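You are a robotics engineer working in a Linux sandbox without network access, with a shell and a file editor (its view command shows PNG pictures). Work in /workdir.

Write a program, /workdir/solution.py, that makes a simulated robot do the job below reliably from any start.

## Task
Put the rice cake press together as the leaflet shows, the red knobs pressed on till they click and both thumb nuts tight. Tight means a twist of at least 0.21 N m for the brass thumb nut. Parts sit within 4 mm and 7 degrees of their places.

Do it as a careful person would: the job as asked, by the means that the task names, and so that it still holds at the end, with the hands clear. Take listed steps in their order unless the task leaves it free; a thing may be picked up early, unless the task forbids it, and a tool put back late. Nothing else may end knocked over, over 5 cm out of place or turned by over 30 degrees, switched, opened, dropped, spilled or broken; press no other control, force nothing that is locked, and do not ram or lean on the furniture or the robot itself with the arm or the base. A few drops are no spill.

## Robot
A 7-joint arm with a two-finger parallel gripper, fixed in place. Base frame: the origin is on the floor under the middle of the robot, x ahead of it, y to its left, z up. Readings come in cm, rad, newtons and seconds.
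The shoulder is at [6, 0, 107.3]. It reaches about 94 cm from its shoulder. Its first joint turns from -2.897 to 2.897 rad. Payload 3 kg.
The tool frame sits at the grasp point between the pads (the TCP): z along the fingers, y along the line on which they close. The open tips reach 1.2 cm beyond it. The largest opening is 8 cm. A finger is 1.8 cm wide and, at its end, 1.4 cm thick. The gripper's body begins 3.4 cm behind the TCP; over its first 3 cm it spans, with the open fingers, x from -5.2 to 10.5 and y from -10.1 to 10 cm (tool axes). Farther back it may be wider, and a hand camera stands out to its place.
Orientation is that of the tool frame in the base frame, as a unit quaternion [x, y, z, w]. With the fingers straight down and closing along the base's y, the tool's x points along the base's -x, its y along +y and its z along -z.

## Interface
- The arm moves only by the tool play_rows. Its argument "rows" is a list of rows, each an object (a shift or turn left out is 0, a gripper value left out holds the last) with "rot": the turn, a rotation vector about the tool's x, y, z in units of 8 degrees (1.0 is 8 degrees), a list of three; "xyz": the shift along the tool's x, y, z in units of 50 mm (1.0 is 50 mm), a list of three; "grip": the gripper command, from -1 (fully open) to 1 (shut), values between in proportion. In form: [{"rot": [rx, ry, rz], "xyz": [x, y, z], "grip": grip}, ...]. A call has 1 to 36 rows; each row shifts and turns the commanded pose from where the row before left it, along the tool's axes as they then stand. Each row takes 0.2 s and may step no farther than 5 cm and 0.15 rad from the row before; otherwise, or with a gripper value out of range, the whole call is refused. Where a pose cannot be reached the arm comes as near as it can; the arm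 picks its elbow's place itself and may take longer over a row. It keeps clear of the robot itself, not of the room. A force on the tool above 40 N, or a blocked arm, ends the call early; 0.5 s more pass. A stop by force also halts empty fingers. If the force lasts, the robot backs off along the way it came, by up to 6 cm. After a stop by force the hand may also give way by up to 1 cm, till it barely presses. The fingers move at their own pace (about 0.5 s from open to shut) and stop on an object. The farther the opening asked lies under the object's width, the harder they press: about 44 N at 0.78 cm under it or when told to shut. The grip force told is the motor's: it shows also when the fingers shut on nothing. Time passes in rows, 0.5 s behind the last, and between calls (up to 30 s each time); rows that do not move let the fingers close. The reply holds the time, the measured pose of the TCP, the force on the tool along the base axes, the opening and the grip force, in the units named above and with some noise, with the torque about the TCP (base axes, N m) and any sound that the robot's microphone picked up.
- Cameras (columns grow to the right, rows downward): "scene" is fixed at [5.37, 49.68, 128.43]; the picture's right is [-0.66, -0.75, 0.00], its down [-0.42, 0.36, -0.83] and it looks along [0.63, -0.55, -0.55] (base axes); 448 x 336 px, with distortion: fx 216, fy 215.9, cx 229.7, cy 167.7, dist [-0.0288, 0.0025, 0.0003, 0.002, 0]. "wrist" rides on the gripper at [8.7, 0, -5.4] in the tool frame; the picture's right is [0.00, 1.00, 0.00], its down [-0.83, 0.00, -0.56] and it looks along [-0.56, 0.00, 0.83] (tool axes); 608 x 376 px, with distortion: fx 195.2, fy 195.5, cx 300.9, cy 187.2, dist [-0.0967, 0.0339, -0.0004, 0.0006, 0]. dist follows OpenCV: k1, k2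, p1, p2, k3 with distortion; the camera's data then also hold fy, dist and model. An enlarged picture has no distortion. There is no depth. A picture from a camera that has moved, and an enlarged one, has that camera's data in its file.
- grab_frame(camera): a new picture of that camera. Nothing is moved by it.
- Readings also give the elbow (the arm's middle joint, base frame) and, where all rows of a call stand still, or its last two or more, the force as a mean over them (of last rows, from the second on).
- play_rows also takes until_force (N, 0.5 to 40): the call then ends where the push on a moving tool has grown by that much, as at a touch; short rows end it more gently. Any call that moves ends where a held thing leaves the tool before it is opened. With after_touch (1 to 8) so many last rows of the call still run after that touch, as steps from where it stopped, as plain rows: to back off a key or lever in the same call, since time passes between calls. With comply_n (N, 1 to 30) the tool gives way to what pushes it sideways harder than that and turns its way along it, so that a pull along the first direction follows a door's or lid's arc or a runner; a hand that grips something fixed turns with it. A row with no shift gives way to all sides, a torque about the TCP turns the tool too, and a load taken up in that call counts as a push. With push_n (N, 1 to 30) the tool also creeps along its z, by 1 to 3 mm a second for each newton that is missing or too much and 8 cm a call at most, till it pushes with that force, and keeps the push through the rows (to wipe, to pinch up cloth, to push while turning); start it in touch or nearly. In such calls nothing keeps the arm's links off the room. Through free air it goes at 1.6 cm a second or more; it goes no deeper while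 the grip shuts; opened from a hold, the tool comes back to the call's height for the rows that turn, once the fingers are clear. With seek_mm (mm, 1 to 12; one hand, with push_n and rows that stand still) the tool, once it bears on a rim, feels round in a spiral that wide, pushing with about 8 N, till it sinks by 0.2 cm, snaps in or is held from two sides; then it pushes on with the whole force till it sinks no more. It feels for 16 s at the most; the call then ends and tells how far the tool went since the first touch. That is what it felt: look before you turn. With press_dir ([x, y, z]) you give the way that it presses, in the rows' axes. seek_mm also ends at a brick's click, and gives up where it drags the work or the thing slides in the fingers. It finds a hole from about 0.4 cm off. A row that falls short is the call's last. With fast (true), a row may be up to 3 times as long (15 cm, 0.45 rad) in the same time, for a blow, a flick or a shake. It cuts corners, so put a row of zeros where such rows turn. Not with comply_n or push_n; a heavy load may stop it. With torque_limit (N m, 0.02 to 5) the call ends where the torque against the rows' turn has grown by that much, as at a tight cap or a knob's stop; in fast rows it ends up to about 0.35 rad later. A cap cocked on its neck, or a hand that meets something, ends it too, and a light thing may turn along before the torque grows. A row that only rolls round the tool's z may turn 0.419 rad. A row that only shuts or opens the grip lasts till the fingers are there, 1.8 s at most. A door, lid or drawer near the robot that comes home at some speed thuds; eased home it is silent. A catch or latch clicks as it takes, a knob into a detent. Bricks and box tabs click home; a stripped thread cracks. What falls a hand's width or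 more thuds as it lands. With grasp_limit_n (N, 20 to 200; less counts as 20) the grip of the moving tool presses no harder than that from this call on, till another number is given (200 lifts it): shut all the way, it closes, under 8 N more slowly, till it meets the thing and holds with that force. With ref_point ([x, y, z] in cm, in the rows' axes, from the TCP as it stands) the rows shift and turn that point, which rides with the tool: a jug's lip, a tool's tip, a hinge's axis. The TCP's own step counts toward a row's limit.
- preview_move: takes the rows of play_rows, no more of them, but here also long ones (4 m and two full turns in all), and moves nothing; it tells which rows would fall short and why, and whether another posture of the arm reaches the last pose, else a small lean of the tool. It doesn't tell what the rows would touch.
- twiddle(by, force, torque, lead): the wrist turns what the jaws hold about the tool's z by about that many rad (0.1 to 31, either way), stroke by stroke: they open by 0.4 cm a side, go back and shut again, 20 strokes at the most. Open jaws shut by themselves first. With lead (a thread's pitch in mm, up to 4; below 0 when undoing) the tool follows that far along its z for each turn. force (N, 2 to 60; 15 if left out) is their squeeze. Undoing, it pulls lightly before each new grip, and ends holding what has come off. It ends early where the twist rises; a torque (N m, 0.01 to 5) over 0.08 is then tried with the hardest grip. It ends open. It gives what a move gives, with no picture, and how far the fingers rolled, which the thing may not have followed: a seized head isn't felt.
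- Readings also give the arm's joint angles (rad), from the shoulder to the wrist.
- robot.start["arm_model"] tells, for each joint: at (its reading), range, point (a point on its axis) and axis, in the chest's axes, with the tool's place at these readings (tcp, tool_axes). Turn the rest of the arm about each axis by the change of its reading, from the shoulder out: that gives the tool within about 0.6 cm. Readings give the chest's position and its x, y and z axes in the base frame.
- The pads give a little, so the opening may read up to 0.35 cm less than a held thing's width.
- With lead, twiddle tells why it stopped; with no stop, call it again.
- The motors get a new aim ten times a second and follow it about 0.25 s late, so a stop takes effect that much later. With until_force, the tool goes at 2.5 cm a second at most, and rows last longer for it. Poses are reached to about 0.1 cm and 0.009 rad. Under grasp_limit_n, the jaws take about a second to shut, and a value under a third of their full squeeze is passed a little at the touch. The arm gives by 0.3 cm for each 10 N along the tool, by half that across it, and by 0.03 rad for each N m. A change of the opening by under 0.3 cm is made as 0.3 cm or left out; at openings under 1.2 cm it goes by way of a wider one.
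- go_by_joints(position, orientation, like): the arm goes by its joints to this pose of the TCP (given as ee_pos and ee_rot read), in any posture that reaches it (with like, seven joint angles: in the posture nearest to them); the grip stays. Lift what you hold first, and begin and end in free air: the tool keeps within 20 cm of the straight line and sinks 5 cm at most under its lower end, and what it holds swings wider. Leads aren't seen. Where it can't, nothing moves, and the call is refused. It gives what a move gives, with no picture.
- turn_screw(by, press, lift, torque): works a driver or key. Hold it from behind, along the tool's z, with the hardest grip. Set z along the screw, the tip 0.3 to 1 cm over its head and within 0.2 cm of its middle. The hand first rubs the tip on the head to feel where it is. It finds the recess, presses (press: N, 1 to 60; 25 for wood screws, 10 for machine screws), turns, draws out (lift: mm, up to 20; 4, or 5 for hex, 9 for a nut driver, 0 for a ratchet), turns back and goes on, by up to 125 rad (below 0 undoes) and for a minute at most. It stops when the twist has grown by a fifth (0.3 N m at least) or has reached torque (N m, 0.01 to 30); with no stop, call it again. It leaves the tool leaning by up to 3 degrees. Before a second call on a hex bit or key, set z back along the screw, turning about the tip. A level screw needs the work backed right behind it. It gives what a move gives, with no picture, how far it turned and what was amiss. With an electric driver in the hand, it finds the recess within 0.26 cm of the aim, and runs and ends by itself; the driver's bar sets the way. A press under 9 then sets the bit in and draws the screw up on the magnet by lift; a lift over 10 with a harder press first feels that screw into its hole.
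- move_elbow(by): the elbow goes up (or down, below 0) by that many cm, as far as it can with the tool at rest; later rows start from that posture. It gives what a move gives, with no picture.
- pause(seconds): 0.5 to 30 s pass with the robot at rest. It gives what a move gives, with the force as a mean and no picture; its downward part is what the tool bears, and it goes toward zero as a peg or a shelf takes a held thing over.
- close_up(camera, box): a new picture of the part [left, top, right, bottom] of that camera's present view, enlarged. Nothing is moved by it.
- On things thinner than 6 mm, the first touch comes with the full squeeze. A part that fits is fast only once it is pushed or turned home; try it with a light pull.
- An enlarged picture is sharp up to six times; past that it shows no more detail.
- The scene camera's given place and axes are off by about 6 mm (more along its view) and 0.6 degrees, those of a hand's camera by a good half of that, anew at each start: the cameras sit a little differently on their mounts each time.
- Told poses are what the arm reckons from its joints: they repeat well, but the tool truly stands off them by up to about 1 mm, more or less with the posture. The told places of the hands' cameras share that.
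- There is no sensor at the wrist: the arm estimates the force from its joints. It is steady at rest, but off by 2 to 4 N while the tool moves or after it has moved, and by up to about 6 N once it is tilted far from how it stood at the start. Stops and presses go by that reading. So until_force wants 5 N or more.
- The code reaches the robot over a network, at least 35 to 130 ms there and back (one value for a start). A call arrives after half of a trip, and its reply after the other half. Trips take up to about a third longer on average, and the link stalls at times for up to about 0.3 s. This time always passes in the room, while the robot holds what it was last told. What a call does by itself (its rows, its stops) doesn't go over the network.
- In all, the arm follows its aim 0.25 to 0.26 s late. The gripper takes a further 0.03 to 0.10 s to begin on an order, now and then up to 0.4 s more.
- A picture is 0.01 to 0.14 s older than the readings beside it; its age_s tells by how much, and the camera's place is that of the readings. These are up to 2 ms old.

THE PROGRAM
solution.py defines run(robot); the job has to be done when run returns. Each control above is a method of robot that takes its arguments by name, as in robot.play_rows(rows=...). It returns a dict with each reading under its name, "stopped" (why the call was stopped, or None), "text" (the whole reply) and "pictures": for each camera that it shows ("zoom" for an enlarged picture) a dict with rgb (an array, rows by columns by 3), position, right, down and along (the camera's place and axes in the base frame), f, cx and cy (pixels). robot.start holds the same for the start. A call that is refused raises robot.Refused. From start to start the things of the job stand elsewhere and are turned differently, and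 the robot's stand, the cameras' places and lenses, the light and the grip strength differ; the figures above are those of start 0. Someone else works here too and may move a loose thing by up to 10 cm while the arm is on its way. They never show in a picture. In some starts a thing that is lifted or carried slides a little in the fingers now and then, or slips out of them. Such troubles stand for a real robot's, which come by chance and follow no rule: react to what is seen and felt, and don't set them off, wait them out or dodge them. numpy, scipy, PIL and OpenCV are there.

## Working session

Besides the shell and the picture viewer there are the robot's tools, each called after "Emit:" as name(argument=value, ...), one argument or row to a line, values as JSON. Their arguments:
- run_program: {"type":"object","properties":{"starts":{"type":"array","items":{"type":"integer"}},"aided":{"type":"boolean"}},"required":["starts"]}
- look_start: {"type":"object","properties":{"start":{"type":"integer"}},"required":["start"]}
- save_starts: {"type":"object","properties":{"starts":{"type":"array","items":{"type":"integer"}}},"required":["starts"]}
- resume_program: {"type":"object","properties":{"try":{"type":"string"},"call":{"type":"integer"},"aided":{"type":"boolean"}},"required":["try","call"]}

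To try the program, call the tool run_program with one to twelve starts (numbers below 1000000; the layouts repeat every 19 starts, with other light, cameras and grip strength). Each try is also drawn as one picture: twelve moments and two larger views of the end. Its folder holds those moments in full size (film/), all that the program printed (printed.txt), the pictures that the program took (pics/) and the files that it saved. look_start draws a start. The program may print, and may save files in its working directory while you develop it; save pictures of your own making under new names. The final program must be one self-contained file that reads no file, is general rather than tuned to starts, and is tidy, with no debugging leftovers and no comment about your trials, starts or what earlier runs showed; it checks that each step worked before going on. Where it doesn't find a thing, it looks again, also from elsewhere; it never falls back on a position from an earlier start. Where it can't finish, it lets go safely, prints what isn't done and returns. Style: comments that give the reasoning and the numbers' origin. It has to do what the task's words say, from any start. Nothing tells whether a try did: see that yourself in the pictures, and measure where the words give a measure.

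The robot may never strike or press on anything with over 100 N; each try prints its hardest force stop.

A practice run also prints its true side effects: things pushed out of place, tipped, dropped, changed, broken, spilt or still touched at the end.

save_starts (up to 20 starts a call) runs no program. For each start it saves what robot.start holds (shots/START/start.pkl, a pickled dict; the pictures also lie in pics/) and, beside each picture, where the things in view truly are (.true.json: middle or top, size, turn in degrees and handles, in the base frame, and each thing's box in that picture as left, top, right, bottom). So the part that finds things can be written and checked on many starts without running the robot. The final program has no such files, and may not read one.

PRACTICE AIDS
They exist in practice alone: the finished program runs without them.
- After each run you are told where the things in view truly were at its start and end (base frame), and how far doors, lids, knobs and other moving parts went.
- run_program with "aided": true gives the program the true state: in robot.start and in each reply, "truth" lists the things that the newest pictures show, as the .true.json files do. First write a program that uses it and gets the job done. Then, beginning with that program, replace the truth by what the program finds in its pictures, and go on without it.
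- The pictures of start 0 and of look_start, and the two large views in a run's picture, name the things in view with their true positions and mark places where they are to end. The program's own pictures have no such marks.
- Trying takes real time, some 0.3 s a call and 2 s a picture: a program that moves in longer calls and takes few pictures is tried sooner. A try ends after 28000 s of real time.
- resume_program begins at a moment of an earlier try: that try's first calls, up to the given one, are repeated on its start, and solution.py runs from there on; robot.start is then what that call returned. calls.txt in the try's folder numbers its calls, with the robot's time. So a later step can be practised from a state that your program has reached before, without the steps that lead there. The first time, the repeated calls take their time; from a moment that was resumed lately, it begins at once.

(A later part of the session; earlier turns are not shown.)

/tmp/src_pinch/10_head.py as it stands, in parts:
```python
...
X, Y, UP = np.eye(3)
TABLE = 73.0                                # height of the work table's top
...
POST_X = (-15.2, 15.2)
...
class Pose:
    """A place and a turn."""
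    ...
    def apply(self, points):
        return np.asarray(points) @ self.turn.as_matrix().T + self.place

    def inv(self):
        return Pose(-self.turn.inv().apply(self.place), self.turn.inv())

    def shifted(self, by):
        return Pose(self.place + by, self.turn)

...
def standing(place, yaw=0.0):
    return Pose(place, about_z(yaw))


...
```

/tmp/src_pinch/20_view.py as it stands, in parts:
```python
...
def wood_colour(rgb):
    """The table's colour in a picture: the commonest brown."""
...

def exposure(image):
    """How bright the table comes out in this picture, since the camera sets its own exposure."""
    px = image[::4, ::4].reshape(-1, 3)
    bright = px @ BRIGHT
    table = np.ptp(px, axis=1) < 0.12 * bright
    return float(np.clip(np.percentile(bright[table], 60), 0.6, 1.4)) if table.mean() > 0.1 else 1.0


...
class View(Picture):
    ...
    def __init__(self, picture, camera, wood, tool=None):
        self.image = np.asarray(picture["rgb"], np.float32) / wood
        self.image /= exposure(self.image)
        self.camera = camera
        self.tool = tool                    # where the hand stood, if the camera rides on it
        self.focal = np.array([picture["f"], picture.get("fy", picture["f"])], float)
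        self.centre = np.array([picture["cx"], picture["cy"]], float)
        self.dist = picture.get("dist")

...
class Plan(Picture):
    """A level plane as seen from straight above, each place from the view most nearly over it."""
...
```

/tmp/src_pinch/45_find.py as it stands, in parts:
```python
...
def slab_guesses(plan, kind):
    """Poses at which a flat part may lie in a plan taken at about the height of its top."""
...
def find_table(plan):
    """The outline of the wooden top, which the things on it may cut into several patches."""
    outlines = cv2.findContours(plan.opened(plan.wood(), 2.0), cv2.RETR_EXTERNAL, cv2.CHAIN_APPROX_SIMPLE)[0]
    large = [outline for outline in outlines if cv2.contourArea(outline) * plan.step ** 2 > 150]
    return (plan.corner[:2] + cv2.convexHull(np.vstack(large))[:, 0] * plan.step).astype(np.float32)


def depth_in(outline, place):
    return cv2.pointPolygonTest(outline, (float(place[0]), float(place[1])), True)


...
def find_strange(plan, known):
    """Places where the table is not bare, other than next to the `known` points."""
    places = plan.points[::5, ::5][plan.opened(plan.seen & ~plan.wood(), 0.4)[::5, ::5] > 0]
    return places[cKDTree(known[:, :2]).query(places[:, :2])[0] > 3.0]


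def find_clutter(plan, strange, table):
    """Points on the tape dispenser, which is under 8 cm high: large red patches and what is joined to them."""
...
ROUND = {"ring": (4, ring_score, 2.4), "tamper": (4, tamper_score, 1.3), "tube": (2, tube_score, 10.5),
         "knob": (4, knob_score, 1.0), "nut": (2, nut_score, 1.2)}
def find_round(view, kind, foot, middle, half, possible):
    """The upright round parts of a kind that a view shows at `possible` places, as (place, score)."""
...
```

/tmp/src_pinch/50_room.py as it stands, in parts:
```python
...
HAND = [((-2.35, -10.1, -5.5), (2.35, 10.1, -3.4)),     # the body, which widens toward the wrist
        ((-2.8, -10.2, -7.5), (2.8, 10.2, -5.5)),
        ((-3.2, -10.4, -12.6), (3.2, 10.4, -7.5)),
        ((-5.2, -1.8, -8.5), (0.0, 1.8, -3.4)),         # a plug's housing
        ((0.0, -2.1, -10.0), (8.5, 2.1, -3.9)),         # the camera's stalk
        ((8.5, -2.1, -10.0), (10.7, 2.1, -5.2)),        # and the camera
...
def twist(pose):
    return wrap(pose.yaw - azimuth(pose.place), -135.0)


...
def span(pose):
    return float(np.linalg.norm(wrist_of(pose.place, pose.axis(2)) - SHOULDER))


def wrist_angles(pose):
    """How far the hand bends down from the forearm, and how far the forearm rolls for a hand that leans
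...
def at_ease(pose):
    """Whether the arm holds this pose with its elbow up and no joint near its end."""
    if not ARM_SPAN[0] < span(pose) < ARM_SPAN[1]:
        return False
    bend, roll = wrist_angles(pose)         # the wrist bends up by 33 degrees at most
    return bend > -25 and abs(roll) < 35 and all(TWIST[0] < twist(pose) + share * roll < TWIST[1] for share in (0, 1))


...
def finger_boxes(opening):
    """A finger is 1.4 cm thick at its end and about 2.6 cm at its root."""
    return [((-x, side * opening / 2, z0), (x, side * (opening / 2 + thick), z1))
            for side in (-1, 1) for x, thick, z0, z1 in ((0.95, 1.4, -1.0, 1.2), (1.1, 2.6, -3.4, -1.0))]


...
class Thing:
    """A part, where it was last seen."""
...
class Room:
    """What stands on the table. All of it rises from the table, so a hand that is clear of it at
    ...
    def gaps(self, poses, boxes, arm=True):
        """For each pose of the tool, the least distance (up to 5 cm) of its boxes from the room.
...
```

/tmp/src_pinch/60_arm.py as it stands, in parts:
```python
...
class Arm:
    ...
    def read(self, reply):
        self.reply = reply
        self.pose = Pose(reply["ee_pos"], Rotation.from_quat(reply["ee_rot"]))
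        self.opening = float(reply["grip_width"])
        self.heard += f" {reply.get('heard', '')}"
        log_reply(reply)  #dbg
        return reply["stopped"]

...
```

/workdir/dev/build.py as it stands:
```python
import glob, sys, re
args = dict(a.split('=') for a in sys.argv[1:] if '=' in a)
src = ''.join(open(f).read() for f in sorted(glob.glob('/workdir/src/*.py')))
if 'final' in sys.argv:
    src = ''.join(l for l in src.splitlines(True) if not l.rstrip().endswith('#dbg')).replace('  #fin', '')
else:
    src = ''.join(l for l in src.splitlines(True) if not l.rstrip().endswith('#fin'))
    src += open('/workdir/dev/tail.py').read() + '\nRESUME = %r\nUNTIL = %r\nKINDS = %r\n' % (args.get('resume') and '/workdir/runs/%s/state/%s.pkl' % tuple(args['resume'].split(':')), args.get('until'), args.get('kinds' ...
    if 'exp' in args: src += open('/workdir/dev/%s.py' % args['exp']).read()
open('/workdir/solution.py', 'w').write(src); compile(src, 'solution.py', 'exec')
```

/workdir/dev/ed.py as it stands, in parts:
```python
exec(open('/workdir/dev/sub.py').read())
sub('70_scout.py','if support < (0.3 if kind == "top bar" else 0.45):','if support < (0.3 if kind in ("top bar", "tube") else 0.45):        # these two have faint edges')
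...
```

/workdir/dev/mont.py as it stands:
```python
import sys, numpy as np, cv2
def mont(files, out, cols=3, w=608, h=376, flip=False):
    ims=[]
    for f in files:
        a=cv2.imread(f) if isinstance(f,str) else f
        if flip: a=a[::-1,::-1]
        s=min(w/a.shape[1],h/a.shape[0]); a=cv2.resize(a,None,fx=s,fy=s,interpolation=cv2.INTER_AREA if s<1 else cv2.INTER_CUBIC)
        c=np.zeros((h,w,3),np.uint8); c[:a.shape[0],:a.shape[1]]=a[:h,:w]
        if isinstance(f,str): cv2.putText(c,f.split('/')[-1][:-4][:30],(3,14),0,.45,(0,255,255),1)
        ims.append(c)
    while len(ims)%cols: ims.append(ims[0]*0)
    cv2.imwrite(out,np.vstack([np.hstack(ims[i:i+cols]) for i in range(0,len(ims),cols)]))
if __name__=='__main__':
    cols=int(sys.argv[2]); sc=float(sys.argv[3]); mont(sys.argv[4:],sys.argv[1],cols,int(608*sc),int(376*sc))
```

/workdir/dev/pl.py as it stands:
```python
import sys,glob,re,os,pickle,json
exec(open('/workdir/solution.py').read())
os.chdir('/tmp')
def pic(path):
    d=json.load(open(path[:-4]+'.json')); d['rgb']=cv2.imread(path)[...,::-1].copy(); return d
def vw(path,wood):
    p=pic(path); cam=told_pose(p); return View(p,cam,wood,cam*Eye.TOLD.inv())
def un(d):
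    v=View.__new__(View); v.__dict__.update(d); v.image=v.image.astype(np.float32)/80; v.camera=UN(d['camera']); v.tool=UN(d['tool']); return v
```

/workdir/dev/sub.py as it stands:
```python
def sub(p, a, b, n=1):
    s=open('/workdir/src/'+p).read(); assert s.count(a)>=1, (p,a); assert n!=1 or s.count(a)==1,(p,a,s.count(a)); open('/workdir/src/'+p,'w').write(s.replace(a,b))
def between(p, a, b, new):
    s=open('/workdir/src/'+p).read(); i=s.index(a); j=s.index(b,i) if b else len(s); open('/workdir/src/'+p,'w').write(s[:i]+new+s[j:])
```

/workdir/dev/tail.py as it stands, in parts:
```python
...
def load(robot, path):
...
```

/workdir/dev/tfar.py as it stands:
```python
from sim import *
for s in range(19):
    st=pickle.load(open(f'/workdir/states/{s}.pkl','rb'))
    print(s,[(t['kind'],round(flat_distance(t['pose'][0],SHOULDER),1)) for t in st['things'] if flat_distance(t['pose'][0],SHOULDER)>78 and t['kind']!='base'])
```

View /workdir/v/m.png

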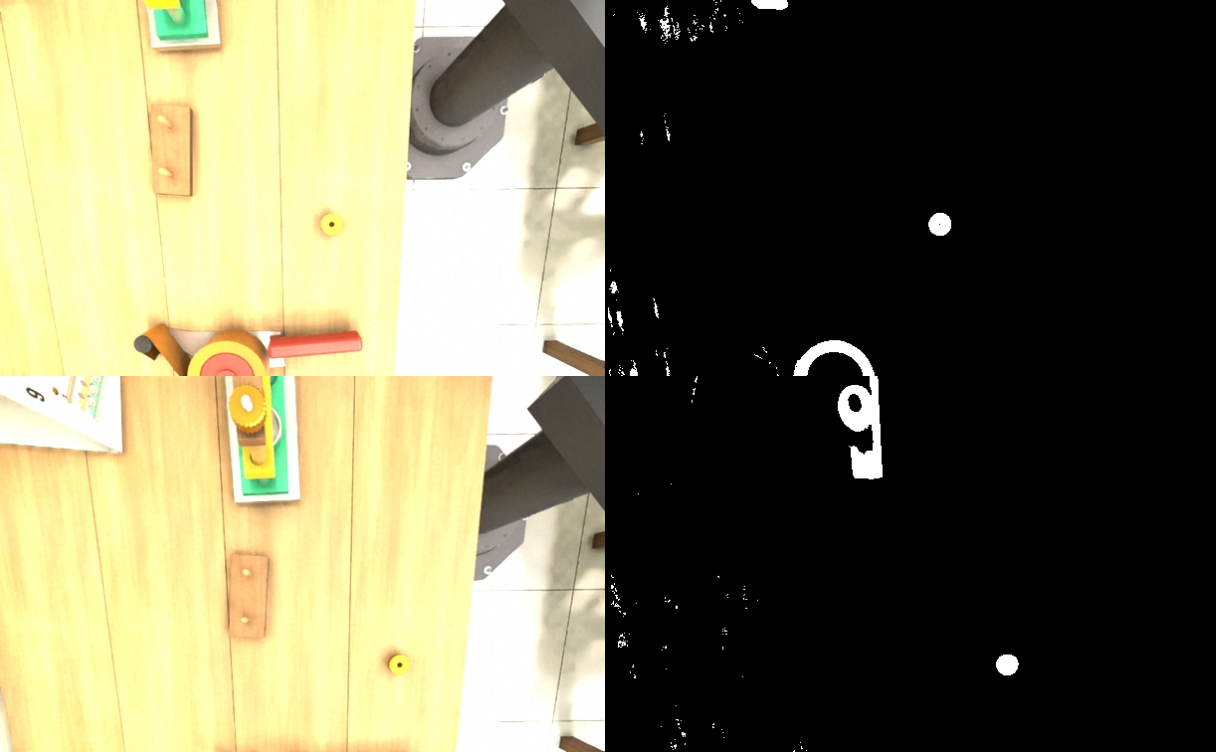

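```bash
cd /workdir; cat > dev/tclip.py <<'E'
import glob,cv2,numpy as np,os,sys
rows=[]
for d in sorted(glob.glob('/workdir/runs/06[6]_*')+glob.glob('/workdir/runs/070_*')+glob.glob('/workdir/runs/06[01]_*')+glob.glob('/workdir/runs/05[48]_*')):
    fs=sorted(glob.glob(d+'/pics/*zoom.png'))
    if len(fs)<10: continue
    c=[]
    for f in fs[:5]+fs[5::6]:
        a=cv2.imread(f)[::4,::4]; c.append(((a[...,2]>=250).mean(),(a[...,1]>=250).mean()))
    c=np.array(c); rows.append((c[:5,0].max().round(2),c[:5,1].max().round(2),np.median(c[:,0]).round(2),c[:,0].max().round(2),c[:,1].max().round(2),os.path.basename(d)))
for r in sorted(rows,reverse=True)[:22]: print(*r)
print(len(rows))
E
python3 dev/tclip.py
```

```text
0.73 0.51 0.7 0.99 0.72 070_start77
0.2 0.2 0.1 0.27 0.2 054_start38
0.2 0.13 0.11 0.67 0.16 061_start54
0.18 0.06 0.01 0.21 0.14 066_start66
0.17 0.1 0.03 0.23 0.16 070_start68
0.15 0.12 0.03 0.22 0.19 070_start67
0.13 0.06 0.04 0.13 0.06 060_start31
0.08 0.07 0.0 0.15 0.13 058_start46
0.08 0.07 0.0 0.13 0.09 054_start46
0.08 0.04 0.01 0.15 0.07 066_start61
0.08 0.03 0.02 0.1 0.09 066_start65
0.06 0.03 0.0 0.06 0.03 060_start35
0.05 0.02 0.0 0.12 0.08 058_start30
0.05 0.02 0.0 0.09 0.08 054_start30
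0.05 0.02 0.0 0.06 0.06 070_start73
0.04 0.03 0.0 0.04 0.03 070_start74
0.03 0.02 0.01 0.41 0.13 061_start43
0.03 0.0 0.0 0.04 0.0 061_start42
0.02 0.02 0.0 0.09 0.08 061_start48
0.02 0.02 0.0 0.06 0.05 070_start78
0.02 0.01 0.0 0.09 0.05 066_start63
0.02 0.01 0.0 0.07 0.05 070_start75
66
```

```bash
cd /workdir; cat > dev/t77.py <<'E'
exec(open('/workdir/dev/pl.py').read())
P='/workdir/runs/070_start77/pics/'
wood=wood_colour(pic(P+'000_wrist.png')['rgb'])
fs=sorted(glob.glob(P+'*zoom.png'))[:5]
views=[vw(f,wood) for f in fs]
mid=np.array([37.3,37.6,73.])
plan=Plan(views,mid,TABLE+1.1,70,0.15)
table=find_table(plan)
known=np.array([[45.3,45.5,73]])
strange=find_strange(plan,known); cl=find_clutter(plan,strange,table)
im=(plan.image*np.array([160,120,76])*.8).clip(0,255).astype(np.uint8)[...,::-1].copy()
c=lambda p:tuple(((np.array(p[:2])-plan.corner[:2])/plan.step).astype(int).tolist())
cv2.polylines(im,[np.array([c(p) for p in table])],True,(255,0,0),2)
for p in cl: cv2.circle(im,c(p),3,(0,0,0),-1)
sys.path.insert(0,'/workdir/dev'); from mont import mont
mont([im,np.dstack([plan.wood()*255]*3).astype(np.uint8)],'/workdir/v/m.png',2,700,700)
E
python3 dev/t77.py
```

```text
(no output)
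```

View /workdir/v/m.png

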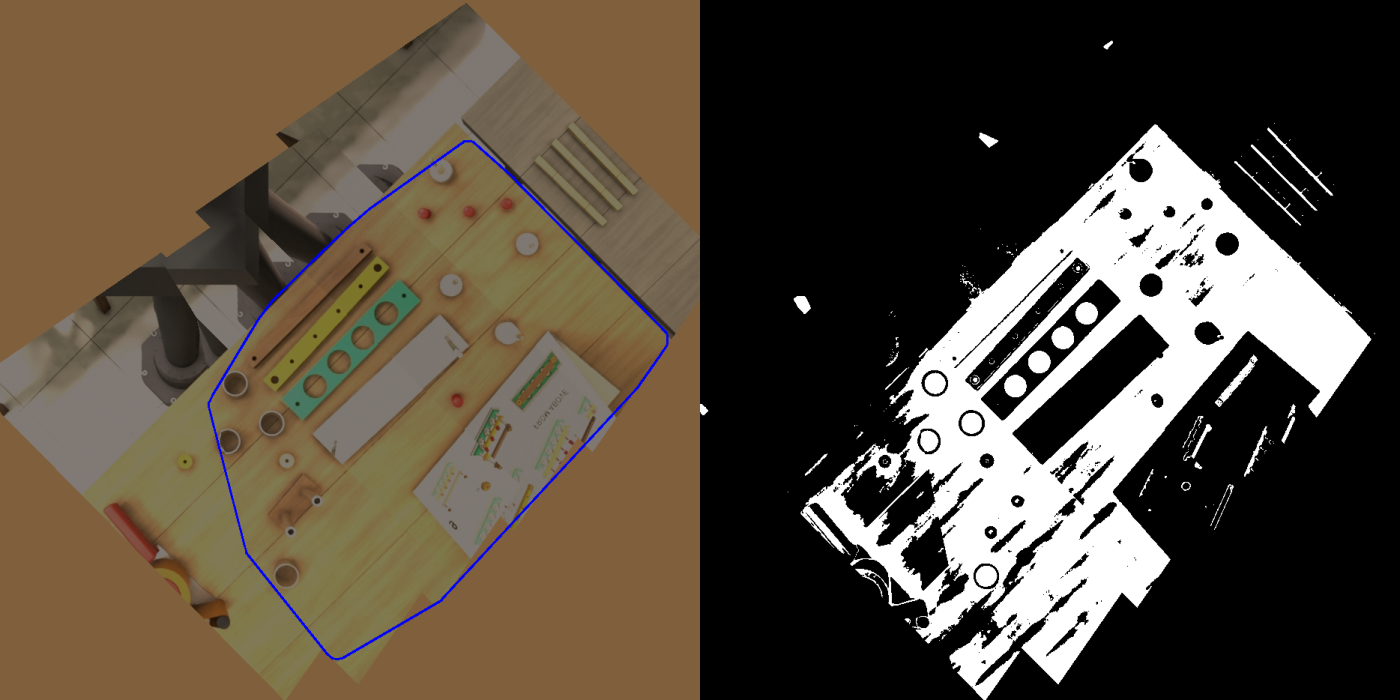

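```bash
cd /workdir; python3 - <<'E'
exec(open('/workdir/dev/sub.py').read())
sub('20_view.py','''def exposure(image):
''','''def scaled(rgb, wood):
    """A picture divided by the table's colour. If the table is so bright that its red and green are
    cut off, they are put back from its blue."""
    rgb = np.asarray(rgb, np.float32)
    image = rgb / wood
    (red, green, blue), bluer = np.moveaxis(rgb, -1, 0), image[..., 2] / (image[..., 1] + 0.01)
    burnt = (red > 249) & (blue < 225) & (bluer > 0.85) & ((bluer < 1.15) | (green > 249))
    if burnt.mean() > 0.1:
        image[burnt] = np.maximum.accumulate(image[burnt][:, ::-1], axis=1)[:, ::-1]
    return image


def exposure(image):
''')
sub('20_view.py','''self.image = np.asarray(picture["rgb"], np.float32) / wood''','''self.image = scaled(picture["rgb"], wood)''')
E
python3 dev/build.py; python3 dev/t77.py
```

```text
(no output)
```

View /workdir/v/m.png

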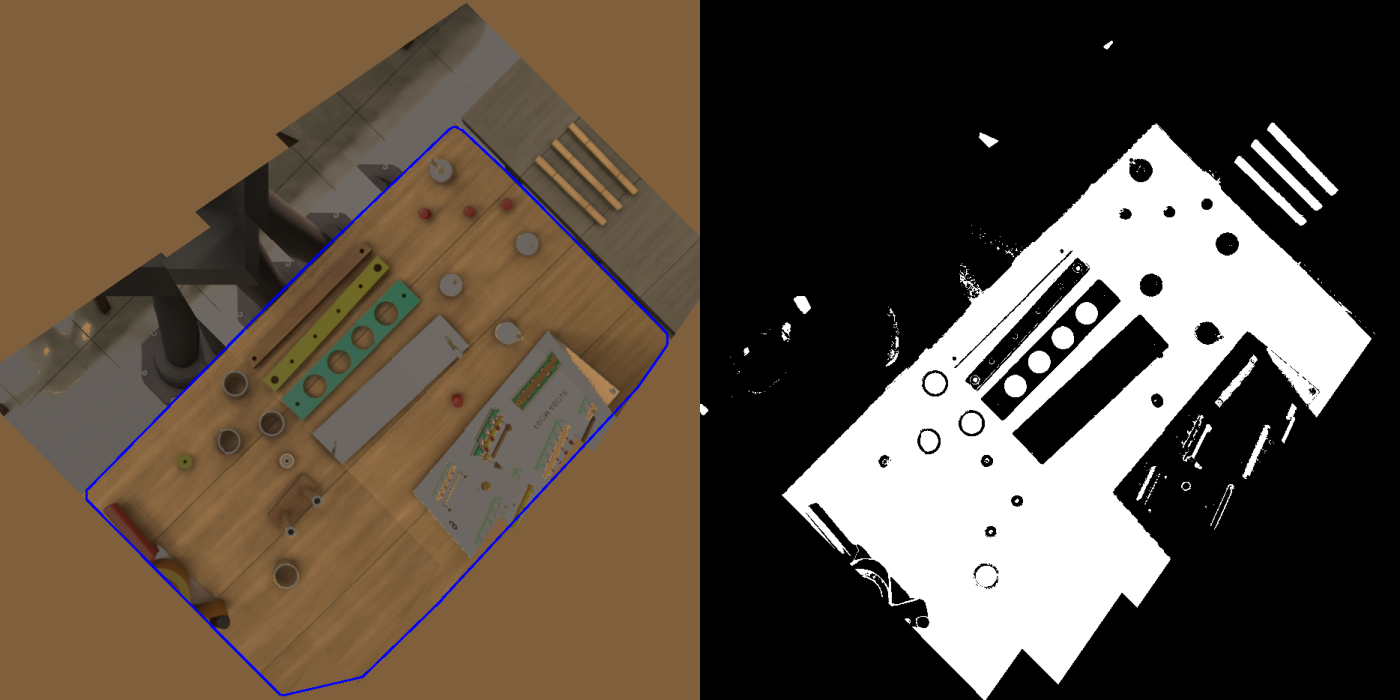

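```bash
cd /workdir; python3 - <<'E'
exec(open('/workdir/dev/sub.py').read())
sub('20_view.py','''If the table is so bright that its red and green are
    cut off, they are put back from its blue."""''','''Where the table is so bright that its red is cut off,
    it would turn pale yellow; so there its green and blue are cut off alike."""''')
sub('20_view.py','''np.maximum.accumulate(image[burnt][:, ::-1], axis=1)[:, ::-1]''','''image[burnt][:, :1]''')
E
python3 dev/build.py; cat >> dev/t77.py <<'E'
def report(views):
    for kind in ROUND:
        foot=TABLE+1.2*(kind=='tube'); out=[]
        for v in views:
            for p,s in find_round(v,kind,foot,v.place,45.0,lambda t:depth_in(table,t)>-3): out.append((p[:2].round().astype(int).tolist(),round(s,2)))
        print(kind,sorted(out))
    plan=Plan(views,mid,TABLE+1.1,70,0.15)
    print({k:len(slab_guesses(plan,k)) for k in ('base','plate','press bar','top bar')})
fit=_fit
report(views)
scaled=lambda rgb,wood: np.asarray(rgb,np.float32)/wood
report([vw(f,wood) for f in fs])
E
python3 dev/t77.py
```

```text
ring [([13, 56], 0.58), ([13, 56], 0.62), ([14, 45], 0.66), ([15, 45], 0.64), ([15, 45], 0.76), ([22, 52], 0.64), ([22, 53], 0.61), ([22, 53], 0.68), ([24, 82], 0.65), ([24, 82], 0.65)]
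tamper [([56, 2], 0.72), ([56, 2], 0.73), ([57, 25], 0.67), ([57, 25], 0.76), ([69, 34], 0.61), ([69, 34], 0.81), ([73, 16], 0.54), ([73, 16], 0.61)]
tube [([24, 70], 0.91), ([24, 71], 0.72), ([28, 66], 0.6), ([28, 66], 0.81)]
knob []
nut [([4, 60], 0.92), ([4, 60], 0.98), ([25, 60], 0.83)]
{'base': 2, 'plate': 1, 'press bar': 1, 'top bar': 0}
ring [([13, 56], 0.61), ([13, 56], 0.62), ([14, 45], 0.6), ([14, 45], 0.64), ([15, 45], 0.79), ([22, 52], 0.62), ([22, 52], 0.64), ([22, 52], 0.72), ([24, 82], 0.68), ([24, 82], 0.68)]
tamper [([56, 1], 0.7), ([56, 2], 0.7), ([57, 25], 0.61), ([57, 25], 0.67), ([69, 34], 0.57), ([69, 34], 0.62), ([73, 16], 0.54), ([73, 16], 0.58)]
tube [([24, 60], 0.48), ([24, 71], 0.78), ([24, 71], 0.89), ([28, 66], 0.82), ([28, 66], 0.85)]
knob [([52, 10], 1.0), ([59, 48], 1.0), ([61, 10], 1.0), ([69, 8], 1.0)]
nut [([4, 60], 0.82), ([4, 60], 0.83), ([25, 60], 0.8)]
{'base': 1, 'plate': 1, 'press bar': 1, 'top bar': 1}
```

```bash
cd /workdir; python3 - <<'E'
exec(open('/workdir/dev/sub.py').read())
between('20_view.py','def scaled(rgb, wood):','def exposure(image):','''def scaled(rgb, wood):
    """A picture divided by the table's colour. Where the table is so bright that its red is cut off,
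    it would turn pale yellow; so there its green and blue are cut off alike."""
    rgb = np.asarray(rgb, np.float32)
    image = rgb / wood
    (red, green, blue), cut = np.moveaxis(image, -1, 0), rgb > [249, 249, 225]
    burnt = cut[..., 0] & ~cut[..., 2] & (green > red) & (blue > 0.85 * green) & (cut[..., 1] | (blue < 1.15 * green))
    if burnt.mean() > 0.1:
        image[burnt] = red[burnt, None]
    return image


''')
E
grep -n "def between" -A8 dev/sub.py; grep -n "def scaled" -A16 src/20_view.py; python3 dev/build.py; python3 dev/t77.py
```

```text
3:def between(p, a, b, new):
4-    s=open('/workdir/src/'+p).read(); i=s.index(a); j=s.index(b,i) if b else len(s); open('/workdir/src/'+p,'w').write(s[:i]+new+s[j:])
44:def scaled(rgb, wood):
45-    """A picture divided by the table's colour. Where the table is so bright that its red is cut off,
46-    it would turn pale yellow; so there its green and blue are cut off alike."""
47-    rgb = np.asarray(rgb, np.float32)
48-    image = rgb / wood
49-    (red, green, blue), cut = np.moveaxis(image, -1, 0), rgb > [249, 249, 225]
50-    burnt = cut[..., 0] & ~cut[..., 2] & (green > red) & (blue > 0.85 * green) & (cut[..., 1] | (blue < 1.15 * green))
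51-    if burnt.mean() > 0.1:
52-        image[burnt] = red[burnt, None]
53-    return image
54-
55-
56-def exposure(image):
57-    """How bright the table comes out in this picture, since the camera sets its own exposure."""
58-    px = image[::4, ::4].reshape(-1, 3)
59-    bright = px @ BRIGHT
60-    table = np.ptp(px, axis=1) < 0.12 * bright
ring [([13, 56], 0.58), ([13, 56], 0.61), ([14, 45], 0.66), ([15, 45], 0.63), ([15, 45], 0.78), ([22, 52], 0.63), ([22, 53], 0.61), ([22, 53], 0.68), ([24, 82], 0.63), ([24, 82], 0.68)]
tamper [([56, 2], 0.71), ([56, 2], 0.8), ([57, 25], 0.67), ([57, 25], 0.74), ([69, 34], 0.61), ([69, 34], 0.82), ([73, 16], 0.59), ([73, 16], 0.62)]
tube [([24, 70], 0.89), ([24, 71], 0.7), ([28, 66], 0.61), ([28, 66], 0.81)]
knob [([52, 10], 1.0), ([59, 48], 1.0), ([59, 48], 1.0), ([61, 10], 1.0), ([69, 8], 1.0)]
nut [([4, 60], 0.92), ([4, 60], 0.97), ([25, 60], 0.83)]
{'base': 2, 'plate': 1, 'press bar': 1, 'top bar': 1}
ring [([13, 56], 0.61), ([13, 56], 0.62), ([14, 45], 0.6), ([14, 45], 0.64), ([15, 45], 0.79), ([22, 52], 0.62), ([22, 52], 0.64), ([22, 52], 0.72), ([24, 82], 0.68), ([24, 82], 0.68)]
tamper [([56, 1], 0.7), ([56, 2], 0.7), ([57, 25], 0.61), ([57, 25], 0.67), ([69, 34], 0.57), ([69, 34], 0.62), ([73, 16], 0.54), ([73, 16], 0.58)]
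tube [([24, 60], 0.48), ([24, 71], 0.78), ([24, 71], 0.89), ([28, 66], 0.82), ([28, 66], 0.85)]
knob [([52, 10], 1.0), ([59, 48], 1.0), ([61, 10], 1.0), ([69, 8], 1.0)]
nut [([4, 60], 0.82), ([4, 60], 0.83), ([25, 60], 0.8)]
{'base': 1, 'plate': 1, 'press bar': 1, 'top bar': 1}
```

```bash
cd /workdir; awk '$2>1120 && $2<1330 {printf "%s:%s:%s ", $1,$2,substr($4,1,5)}' runs/070_start73/calls.txt; echo; python3 - <<'E'
import json,glob,os
fs=sorted(glob.glob('/workdir/runs/070_start73/pics/*.json'),key=lambda f:int(os.path.basename(f).split('_')[0]))
for f in fs[-42:]:
    d=json.load(open(f)); print(os.path.basename(f),d['position'],d['along'],round(d['f']))
E
```

```text
606:1121.4:play_ 607:1122.8:play_ 608:1124.0:play_ 609:1129.4:play_ 610:1129.5:close 611:1132.8:play_ 612:1132.9:close 613:1135.0:play_ 614:1135.1:close 615:1137.3:play_ 616:1137.4:close 617:1151.2:play_ 618:1154.7:play_ 619:1156.6:play_ 620:1157.8:play_ 621:1162.4:play_ 622:1162.5:close 623:1165.9:play_ 624:1166.0:close 625:1168.1:play_ 626:1168.2:close 627:1170.4:play_ 628:1170.5:close 629:1184.9:play_ 630:1186.2:play_ 631:1187.6:play_ 632:1193.8:play_ 633:1193.9:close 634:1196.3:play_ 635:1196.4:close 636:1198.8:play_ 637:1198.9:close 638:1201.1:play_ 639:1201.2:close 640:1203.2:play_ 641:1203.3:close 642:1211.6:play_ 643:1211.7:close 644:1215.0:play_ 645:1215.2:close 646:1217.3:play_ 647:1217.4:close 648:1219.6:play_ 649:1219.7:close 650:1233.9:play_ 651:1235.3:play_ 652:1236.7:play_ 653:1242.9:play_ 654:1243.0:close 655:1245.4:play_ 656:1245.5:close 657:1247.9:play_ 658:1248.0:close 659:1250.3:play_ 660:1250.4:close 661:1252.5:play_ 662:1252.5:close 663:1261.3:play_ 664:1261.4:close 665:1264.7:play_ 666:1264.8:close 667:1266.9:play_ 668:1267.0:close 669:1269.2:play_ 670:1269.2:close 671:1283.8:play_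 672:1285.2:play_ 673:1286.5:play_ 674:1290.5:play_ 675:1290.6:close 676:1293.0:play_ 677:1293.1:close 678:1295.5:play_ 679:1295.6:close 680:1298.0:play_ 681:1298.2:close 682:1300.6:play_ 683:1300.7:close 684:1309.2:play_ 685:1309.3:close 686:1312.5:play_ 687:1312.6:close 688:1314.7:play_ 689:1314.8:close 690:1317.0:play_ 691:1317.1:close 
817_zoom.json [36.43, 54.12, 101.13] [-0.2334, 0.2285, -0.9452] 1131
819_zoom.json [58.29, 33.05, 100.95] [-0.2407, 0.2339, -0.9419] 1129
821_zoom.json [62.51, 34.14, 93.28] [-0.2607, 0.3159, -0.9123] 1104
823_zoom.json [72.15, 42.14, 106.27] [-0.2612, 0.3153, -0.9123] 1151
825_zoom.json [59.18, 52.72, 109.43] [-0.0455, 0.0579, -0.9972] 1142
827_zoom.json [51.15, 47.99, 94.38] [-0.0464, 0.0579, -0.9972] 883
832_zoom.json [71.5, 21.15, 114.91] [-0.1254, 0.1312, -0.9834] 291
834_zoom.json [56.17, 36.9, 114.8] [-0.1187, 0.1242, -0.9851] 291
837_zoom.json [40.94, 52.73, 114.95] [-0.125, 0.1286, -0.9838] 291
839_zoom.json [24.53, 64.06, 114.91] [-0.1243, 0.1293, -0.9837] 291
841_zoom.json [10.27, 64.21, 114.86] [-0.1244, 0.1291, -0.9838] 291
843_zoom.json [62.45, 34.12, 93.53] [-0.2579, 0.3098, -0.9152] 1106
845_zoom.json [72.19, 42.11, 106.27] [-0.2629, 0.3211, -0.9098] 1150
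847_zoom.json [59.11, 52.76, 109.43] [-0.0414, 0.0609, -0.9973] 1142
849_zoom.json [51.11, 48.06, 94.39] [-0.0505, 0.0579, -0.997] 889
854_zoom.json [71.53, 11.35, 114.92] [-0.1254, 0.1272, -0.9839] 291
856_zoom.json [56.1, 27.06, 114.93] [-0.1247, 0.1276, -0.984] 291
858_zoom.json [40.77, 42.8, 114.87] [-0.1248, 0.1277, -0.9839] 291
860_zoom.json [25.33, 58.55, 114.9] [-0.1242, 0.1274, -0.984] 291
862_zoom.json [10.03, 64.27, 114.88] [-0.1258, 0.1278, -0.9838] 291
864_zoom.json [62.65, 34.39, 93.35] [-0.2596, 0.3184, -0.9117] 1109
866_zoom.json [72.16, 42.19, 106.25] [-0.2614, 0.3203, -0.9105] 1151
868_zoom.json [59.05, 52.79, 109.27] [-0.0407, 0.0562, -0.9976] 1140
870_zoom.json [51.11, 48.08, 94.43] [-0.0445, 0.06, -0.9972] 888
876_zoom.json [71.26, 1.32, 114.83] [-0.1269, 0.1268, -0.9838] 291
878_zoom.json [55.98, 17.18, 114.9] [-0.1239, 0.1272, -0.9841] 291
880_zoom.json [40.64, 32.89, 115.01] [-0.1254, 0.1311, -0.9834] 291
884_zoom.json [25.16, 48.67, 114.94] [-0.1238, 0.1304, -0.9837] 291
886_zoom.json [9.93, 63.83, 114.94] [-0.126, 0.13, -0.9834] 291
888_zoom.json [62.51, 34.14, 93.27] [-0.2604, 0.3165, -0.9122] 1102
890_zoom.json [72.2, 42.08, 106.26] [-0.2624, 0.3186, -0.9108] 1151
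892_zoom.json [59.2, 52.81, 109.32] [-0.0473, 0.0561, -0.9973] 1140
894_zoom.json [51.21, 48.1, 94.39] [-0.0473, 0.0564, -0.9973] 885
899_zoom.json [71.46, 21.15, 114.97] [-0.1223, 0.1278, -0.9842] 291
901_zoom.json [56.17, 36.89, 114.94] [-0.1222, 0.1273, -0.9843] 291
903_zoom.json [40.85, 52.66, 114.96] [-0.129, 0.1317, -0.9829] 291
905_zoom.json [24.58, 64.0, 114.87] [-0.1279, 0.1202, -0.9845] 291
907_zoom.json [10.23, 64.31, 114.9] [-0.1235, 0.1289, -0.9839] 291
909_zoom.json [62.51, 34.3, 93.23] [-0.2606, 0.3219, -0.9102] 1099
911_zoom.json [72.14, 42.23, 106.41] [-0.256, 0.319, -0.9125] 1151
913_zoom.json [59.13, 52.66, 109.38] [-0.0481, 0.0605, -0.997] 1140
916_zoom.json [51.2, 48.05, 94.38] [-0.0456, 0.0582, -0.9972] 886
```

```bash
cd /workdir; cat > solution.py <<'E'
def run(robot):
    s = robot.start
    print({k: v for k, v in s.items() if k in ("ee_pos", "ee_rot", "force", "grip_width", "joint angles", "elbow", "stopped")})
    robot.grab_frame(camera="scene"); robot.grab_frame(camera="wrist")
E
```

```text
(no output)
```

Emit:
resume_program(
  try="070_start73",
  call=629,
)

```text
start 73: the program ran to its end; ended at 1185 s after 2 calls; force stops 0; side effects: pr base is still touched; picture: runs/071_start73/film.png
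truly, at the start (base frame, cm): press base middle [47.0, 43.6, 81.1], turned -44.0 degrees; green mould plate middle [41.0, 35.0, 73.5], turned 134.0 degrees; yellow press bar middle [34.9, 29.8, 73.6], turned -48.0 degrees; wooden top bar middle [22.6, 31.7, 73.6], turned -47.0 degrees; steel mould ring middle [4.8, 67.1, 74.2], turned -131.0 degrees; white tamper middle [75.3, 29.0, 76.7], turned 136.0 degrees; steel mould ring middle [10.2, 57.6, 74.2], turned -146.0 degrees; white tamper middle [61.6, 8.1, 76.7], turned -149.0 degrees; steel mould ring middle [16.6, 70.6, 74.2], turned 123.0 degrees; white tamper middle [66.4, 24.7, 76.7], turned 151.0 degrees; steel mould ring middle [36.7, 78.1, 74.2], turned -152.0 degrees; white tamper middle [70.4, 15.0, 76.7], turned -38.0 degrees; guide tube middle [27.4, 69.0, 79.4], turned -48.0 degrees; guide tube middle [31.4, 64.6, 79.4], turned -48.0 degrees; red knob middle [64.7, 38.4, 73.9], turned -11.0 degrees; red knob middle [52.3, 51.4, 73.9], turned -178.0 degrees
truly, at the end (base frame, cm): press base middle [46.8, 43.2, 81.1], turned -42.0 degrees; green mould plate middle [46.8, 43.2, 74.8], turned 137.0 degrees; yellow press bar middle [46.8, 43.3, 79.9], turned -43.0 degrees; wooden top bar middle [22.6, 31.7, 73.6], turned -47.0 degrees; steel mould ring middle [44.3, 45.5, 75.5], turned -172.0 degrees; steel mould ring middle [39.3, 50.1, 75.5], turned -140.0 degrees; white tamper middle [39.4, 50.2, 78.0], turned 67.0 degrees; steel mould ring middle [49.3, 41.0, 75.5], turned 57.0 degrees; white tamper middle [44.4, 45.6, 78.0], turned 168.0 degrees; steel mould ring middle [54.2, 36.3, 75.5], turned 141.0 degrees; white tamper middle [49.4, 41.0, 78.0], turned 7.0 degrees; guide tube middle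 [35.6, 53.5, 80.6], turned -55.0 degrees; red knob middle [63.5, 46.8, 73.9], turned -28.0 degrees; red knob middle [44.4, 45.6, 81.5], turned 91.0 degrees; red knob middle [39.4, 50.2, 81.5], turned -23.0 degrees; red knob middle [58.8, 49.1, 73.9], turned -62.0 degrees
{'stopped': 'stopped in row 35: the arm was blocked (hand on something outside); the commanded pose is now the measured one', 'ee_pos': [63.53, 47.15, 78.77], 'ee_rot': [0.893, 0.369, 0.239, -0.099], 'force': [-1.9, 0.7, 0.7], 'grip_width': 0.0, 'joint angles': [0.37, 0.932, 0.274, 1.653, -0.778, 0.098, -2.686], 'elbow': [33.31, 13.01, 119.81]}
```

```bash
cd /workdir; python3 dev/build.py; ls runs/071_start73/pics; cat > dev/t73.py <<'E'
exec(open('/workdir/dev/pl.py').read())
tool=Pose([63.53,47.15,78.77],Rotation.from_quat([0.893,0.369,0.239,-0.099]))
print(tool.yaw,tool.tilt,twist(tool),span(tool),wrist_angles(tool),at_ease(tool))
for b in (standing([47.0,43.6,73],-44),standing([46.8,43.2,73],-42.3)):
  for x in POST_X:
    print([tool.inv().apply(b.apply([x,0,z])).round(2) for z in (16.2,12.8)])
r=Room(); r.things=[Thing('base',standing([47.0,43.6,73],-44))]
print(r.gaps([tool,tool.shifted(-2*UP)],HAND+finger_boxes(0)))
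E
python3 dev/t73.py; python3 dev/mont.py v/m.png 2 1.2 runs/071_start73/pics/*.png
```

```text
686_scene.json
686_scene.png
687_wrist.json
687_wrist.png
-135.0911895896408 -29.976862276695822 185.57171036947273 58.40657672484373 [1.18 0.  ] True
[array([ -7.36, -24.36, -16.27]), array([ -9.06, -24.36, -13.33])]
[array([ -6.85,   6.04, -15.99]), array([ -8.55,   6.04, -13.05])]
[array([ -8.11, -24.2 , -16.71]), array([ -9.81, -24.2 , -13.76])]
[array([ -6.83,   6.16, -15.98]), array([ -8.52,   6.17, -13.04])]
[2.05 1.56]
```

View /workdir/v/m.png

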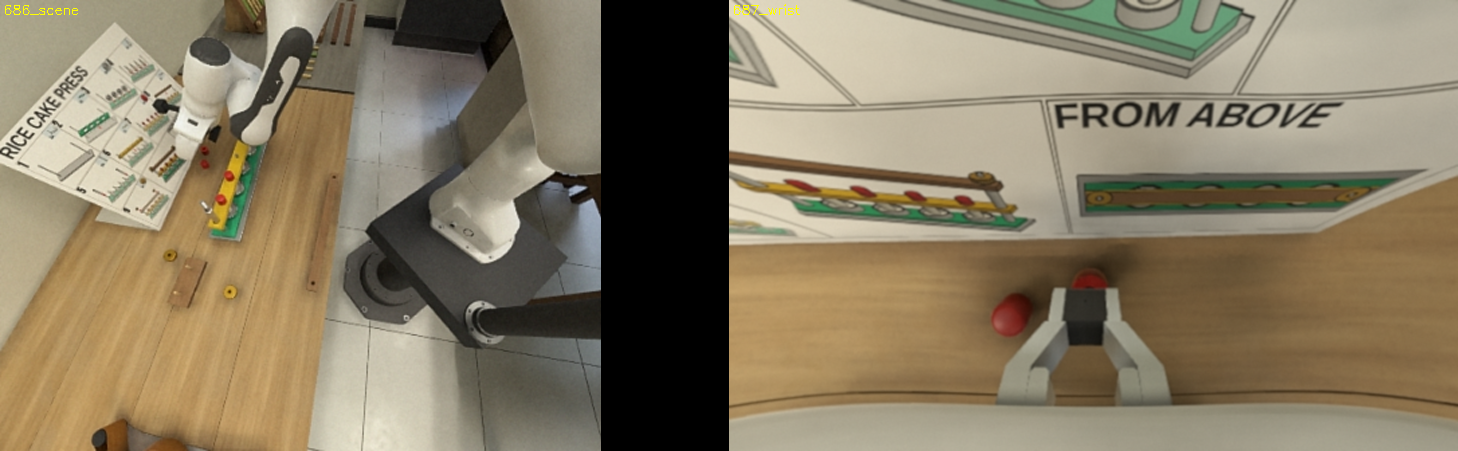

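```bash
cd /workdir; cat > solution.py <<'E'
def run(robot):
    s = robot.start
    print({k: v for k, v in s.items() if k in ("ee_pos", "ee_rot", "force", "grip_width", "joint angles", "stopped")})
    robot.grab_frame(camera="scene"); robot.grab_frame(camera="wrist")
E
grep -H "Giving up" runs/0[4-7]*/printed.txt | cut -c1-140; cd dev; python3 tfar.py; cat fk.py | head -40
```

```text
runs/053_start26/printed.txt:Giving up, since there is no free spot on the table. Not done: ring, ring, ring, ring, tamper, tamper, tamper, 
runs/054_start23/printed.txt:Giving up, since the hand cannot get at any press bar. Not done: press bar, knob, knob, knob, knob, top bar, nu
runs/054_start47/printed.txt:Giving up, since the hand cannot get at any press bar. Not done: press bar, knob, knob, knob, knob, top bar, nu
runs/058_start25/printed.txt:Giving up, since the fingers met something on the way to the plate. Not done: plate, ring, ring, ring, ring, ta
runs/058_start33/printed.txt:Giving up, since the fingers met something on the way to the plate. Not done: plate, ring, ring, ring, ring, ta
runs/058_start36/printed.txt:Giving up, since the fingers met something on the way to the plate. Not done: plate, ring, ring, ring, ring, ta
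runs/059_start32/printed.txt:Giving up, since there is no free spot on the table. Not done: plate, ring, ring, ring, ring, tamper, tamper, t
runs/059_start37/printed.txt:Giving up, since there is no free spot on the table. Not done: plate, ring, ring, ring, ring, tamper, tamper, t
runs/059_start41/printed.txt:Giving up, since there is no free spot on the table. Not done: plate, ring, ring, ring, ring, tamper, tamper, t
runs/061_start49/printed.txt:Giving up, since the hand cannot get at the ring. Not done: ring, tamper, tamper, tamper, tamper, tube, tube, p
runs/062_start49/printed.txt:Giving up, since the hand cannot get at the ring. Not done: ring, tamper, tamper, tamper, tamper, tube, tube, p
runs/063_start49/printed.txt:Giving up, since the hand cannot get at the ring. Not done: ring, tamper, tamper, tamper, tamper, tube, tube, p
runs/066_start65/printed.txt:Giving up, since a cup of the press is not where it was. Not done: ring, ring, ring, ring, tamper, tamper, tamp
runs/070_start67/printed.txt:Giving up, since a move was stopped: the arm fell short. Not done: tamper, tamper, tamper, tamper, tube, tube, 
runs/070_start73/printed.txt:Giving up, since a move was stopped: stopped in row 35: the arm was blocked (hand on something outside); the co
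runs/070_start74/printed.txt:Giving up, since the hand cannot get at the ring. Not done: ring, tamper, tamper, tamper, tamper, tube, tube, p
runs/070_start76/printed.txt:Giving up, since the hand cannot get at the tamper. Not done: tamper, tube, tube, press bar, knob, knob, knob, 
runs/070_start77/printed.txt:Giving up, since no nut is to be seen. Not done: nut.
0 [('ring', 79.2), ('ring', 88.1), ('tamper', 90.0), ('tube', 78.1), ('knob', 83.1), ('knob', 80.5)]
1 [('ring', 84.1)]
2 []
3 [('ring', 78.8), ('nut', 82.3)]
4 [('ring', 79.1), ('knob', 78.1)]
5 [('ring', 86.1)]
6 [('tube', 80.3), ('tube', 81.8), ('knob', 81.3), ('knob', 86.2), ('holder', 81.0)]
7 [('ring', 82.6), ('tube', 78.3), ('tube', 83.8), ('holder', 81.1)]
8 [('ring', 80.9), ('knob', 79.1), ('knob', 84.1)]
9 [('tamper', 87.7), ('tube', 84.4), ('tube', 84.6), ('knob', 80.0), ('holder', 84.5)]
10 [('ring', 83.2)]
11 [('ring', 86.7), ('knob', 79.1), ('nut', 83.1)]
12 [('nut', 78.2)]
13 []
14 [('tamper', 81.2), ('tamper', 82.9), ('knob', 78.5)]
15 [('ring', 83.8), ('ring', 85.5), ('tamper', 85.2), ('knob', 78.5)]
16 [('ring', 83.8)]
17 [('ring', 87.0), ('tamper', 79.8), ('tube', 78.1), ('nut', 78.1)]
18 [('ring', 79.4), ('knob', 82.1), ('knob', 82.0)]
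import pickle,numpy as np,glob
from scipy.spatial.transform import Rotation as R
np.set_printoptions(suppress=True,precision=2,linewidth=200)
S0=pickle.load(open(sorted(glob.glob('/workdir/shots/0/start.pkl'))[0],'rb')); AM=S0['arm_model']
if __name__=='__main__': print(AM)
def fk(q,AM=AM):
    P=np.array(AM['point']+[AM['tcp']],float); A=np.array(AM['axis']+AM['tool_axes'],float)
    for i,d in enumerate(np.array(q)-AM['at']):
        r=R.from_rotvec(A[i]/np.linalg.norm(A[i])*d); P[i+1:]=P[i]+r.apply(P[i+1:]-P[i]); A[i+1:]=r.apply(A[i+1:])
    return P+[0,0,107.29],A
if __name__=='__main__':
    for q,tcp,posts in (([-0.24,1.34,-0.29,0.78,0.49,0.83,-0.58],[83.89,-29.35,76.64],[(75,-19.6,89.2)]),([-0.53,1.26,0.28,0.9,-0.41,0.64,-2.93],[85.03,-31.73,79.76],[(71.0,-17.1,89.2)])):
        P,A=fk(q); print(P[-1],tcp); print(P[3],P[4],A[4],A[5])
        for p in posts:
            d=np.array(p)-P[4]; print('along',d@A[4],'y5',d@A[5],'x5',d@np.cross(A[5],A[4]))
```

Emit:
resume_program(
  try="070_start67",
  call=214,
)

```text
start 67: the program ran to its end; ended at 373 s after 2 calls; force stops 0; side effects: pr tamper0 on the floor; picture: runs/072_start67/film.png
truly, at the start (base frame, cm): press base middle [36.2, 48.3, 81.1], turned -40.0 degrees; green mould plate middle [27.5, 41.2, 73.5], turned -44.0 degrees; yellow press bar middle [26.2, 33.3, 73.6], turned -45.0 degrees; wooden top bar middle [19.2, 30.2, 73.6], turned -44.0 degrees; steel mould ring middle [6.1, 50.7, 74.2], turned 101.0 degrees; white tamper middle [33.9, 15.0, 76.7], turned -39.0 degrees; steel mould ring middle [19.3, 82.3, 74.2], turned 46.0 degrees; white tamper middle [53.6, 18.2, 76.7], turned -17.0 degrees; steel mould ring middle [-1.4, 68.1, 74.2], turned 106.0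 degrees; white tamper middle [45.6, 5.2, 76.7], turned 0.0 degrees; steel mould ring middle [3.9, 73.7, 74.2], turned -59.0 degrees; white tamper middle [52.0, 26.5, 76.7], turned -126.0 degrees; guide tube middle [13.0, 70.6, 79.4], turned -56.0 degrees; guide tube middle [16.4, 65.7, 79.4], turned -56.0 degrees; red knob middle [61.2, 42.2, 73.9], turned 79.0 degrees; red knob middle [40.9, 17.1, 73.9], turned 5.0 degrees
truly, at the end (base frame, cm): press base middle [36.2, 48.3, 81.1], turned -40.0 degrees; green mould plate middle [36.2, 48.4, 74.8], turned -41.0 degrees; yellow press bar middle [26.2, 33.3, 73.6], turned -45.0 degrees; wooden top bar middle [19.1, 30.3, 73.6], turned -44.0 degrees; steel mould ring middle [28.4, 55.0, 75.5], turned 108.0 degrees; white tamper middle [26.0, 17.7, 74.1], turned -163.0 degrees; steel mould ring middle [43.9, 41.8, 75.5], turned -103.0 degrees; white tamper middle [53.6, 18.2, 76.7], turned -17.0 degrees; steel mould ring middle [33.6, 50.6, 75.5], turned 72.0 degrees; white tamper middle [45.6, 5.2, 76.7], turned 0.0 degrees; steel mould ring middle [38.8, 46.1, 75.5], turned -94.0 degrees; white tamper middle [52.0, 26.5, 76.7], turned -126.0 degrees; guide tube middle [13.0, 70.6, 79.4], turned -56.0 degrees; guide tube middle [16.4, 65.7, 79.4], turned -56.0 degrees; red knob middle [61.2, 42.2, 73.9], turned 79.0 degrees; red knob middle [40.9, 17.1, 73.9], turned 5.0 degrees
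{'stopped': 'stopped in row 4: the held thing left the tool; the commanded pose is now the measured one', 'ee_pos': [34.29, 15.65, 85.26], 'ee_rot': [-0.488, 0.864, -0.063, -0.111], 'force': [1.9, 0.9, -0.2], 'grip_width': 0.0, 'joint angles': [1.492, -0.133, -0.997, 2.803, -0.382, 0.674, -0.183]}
```

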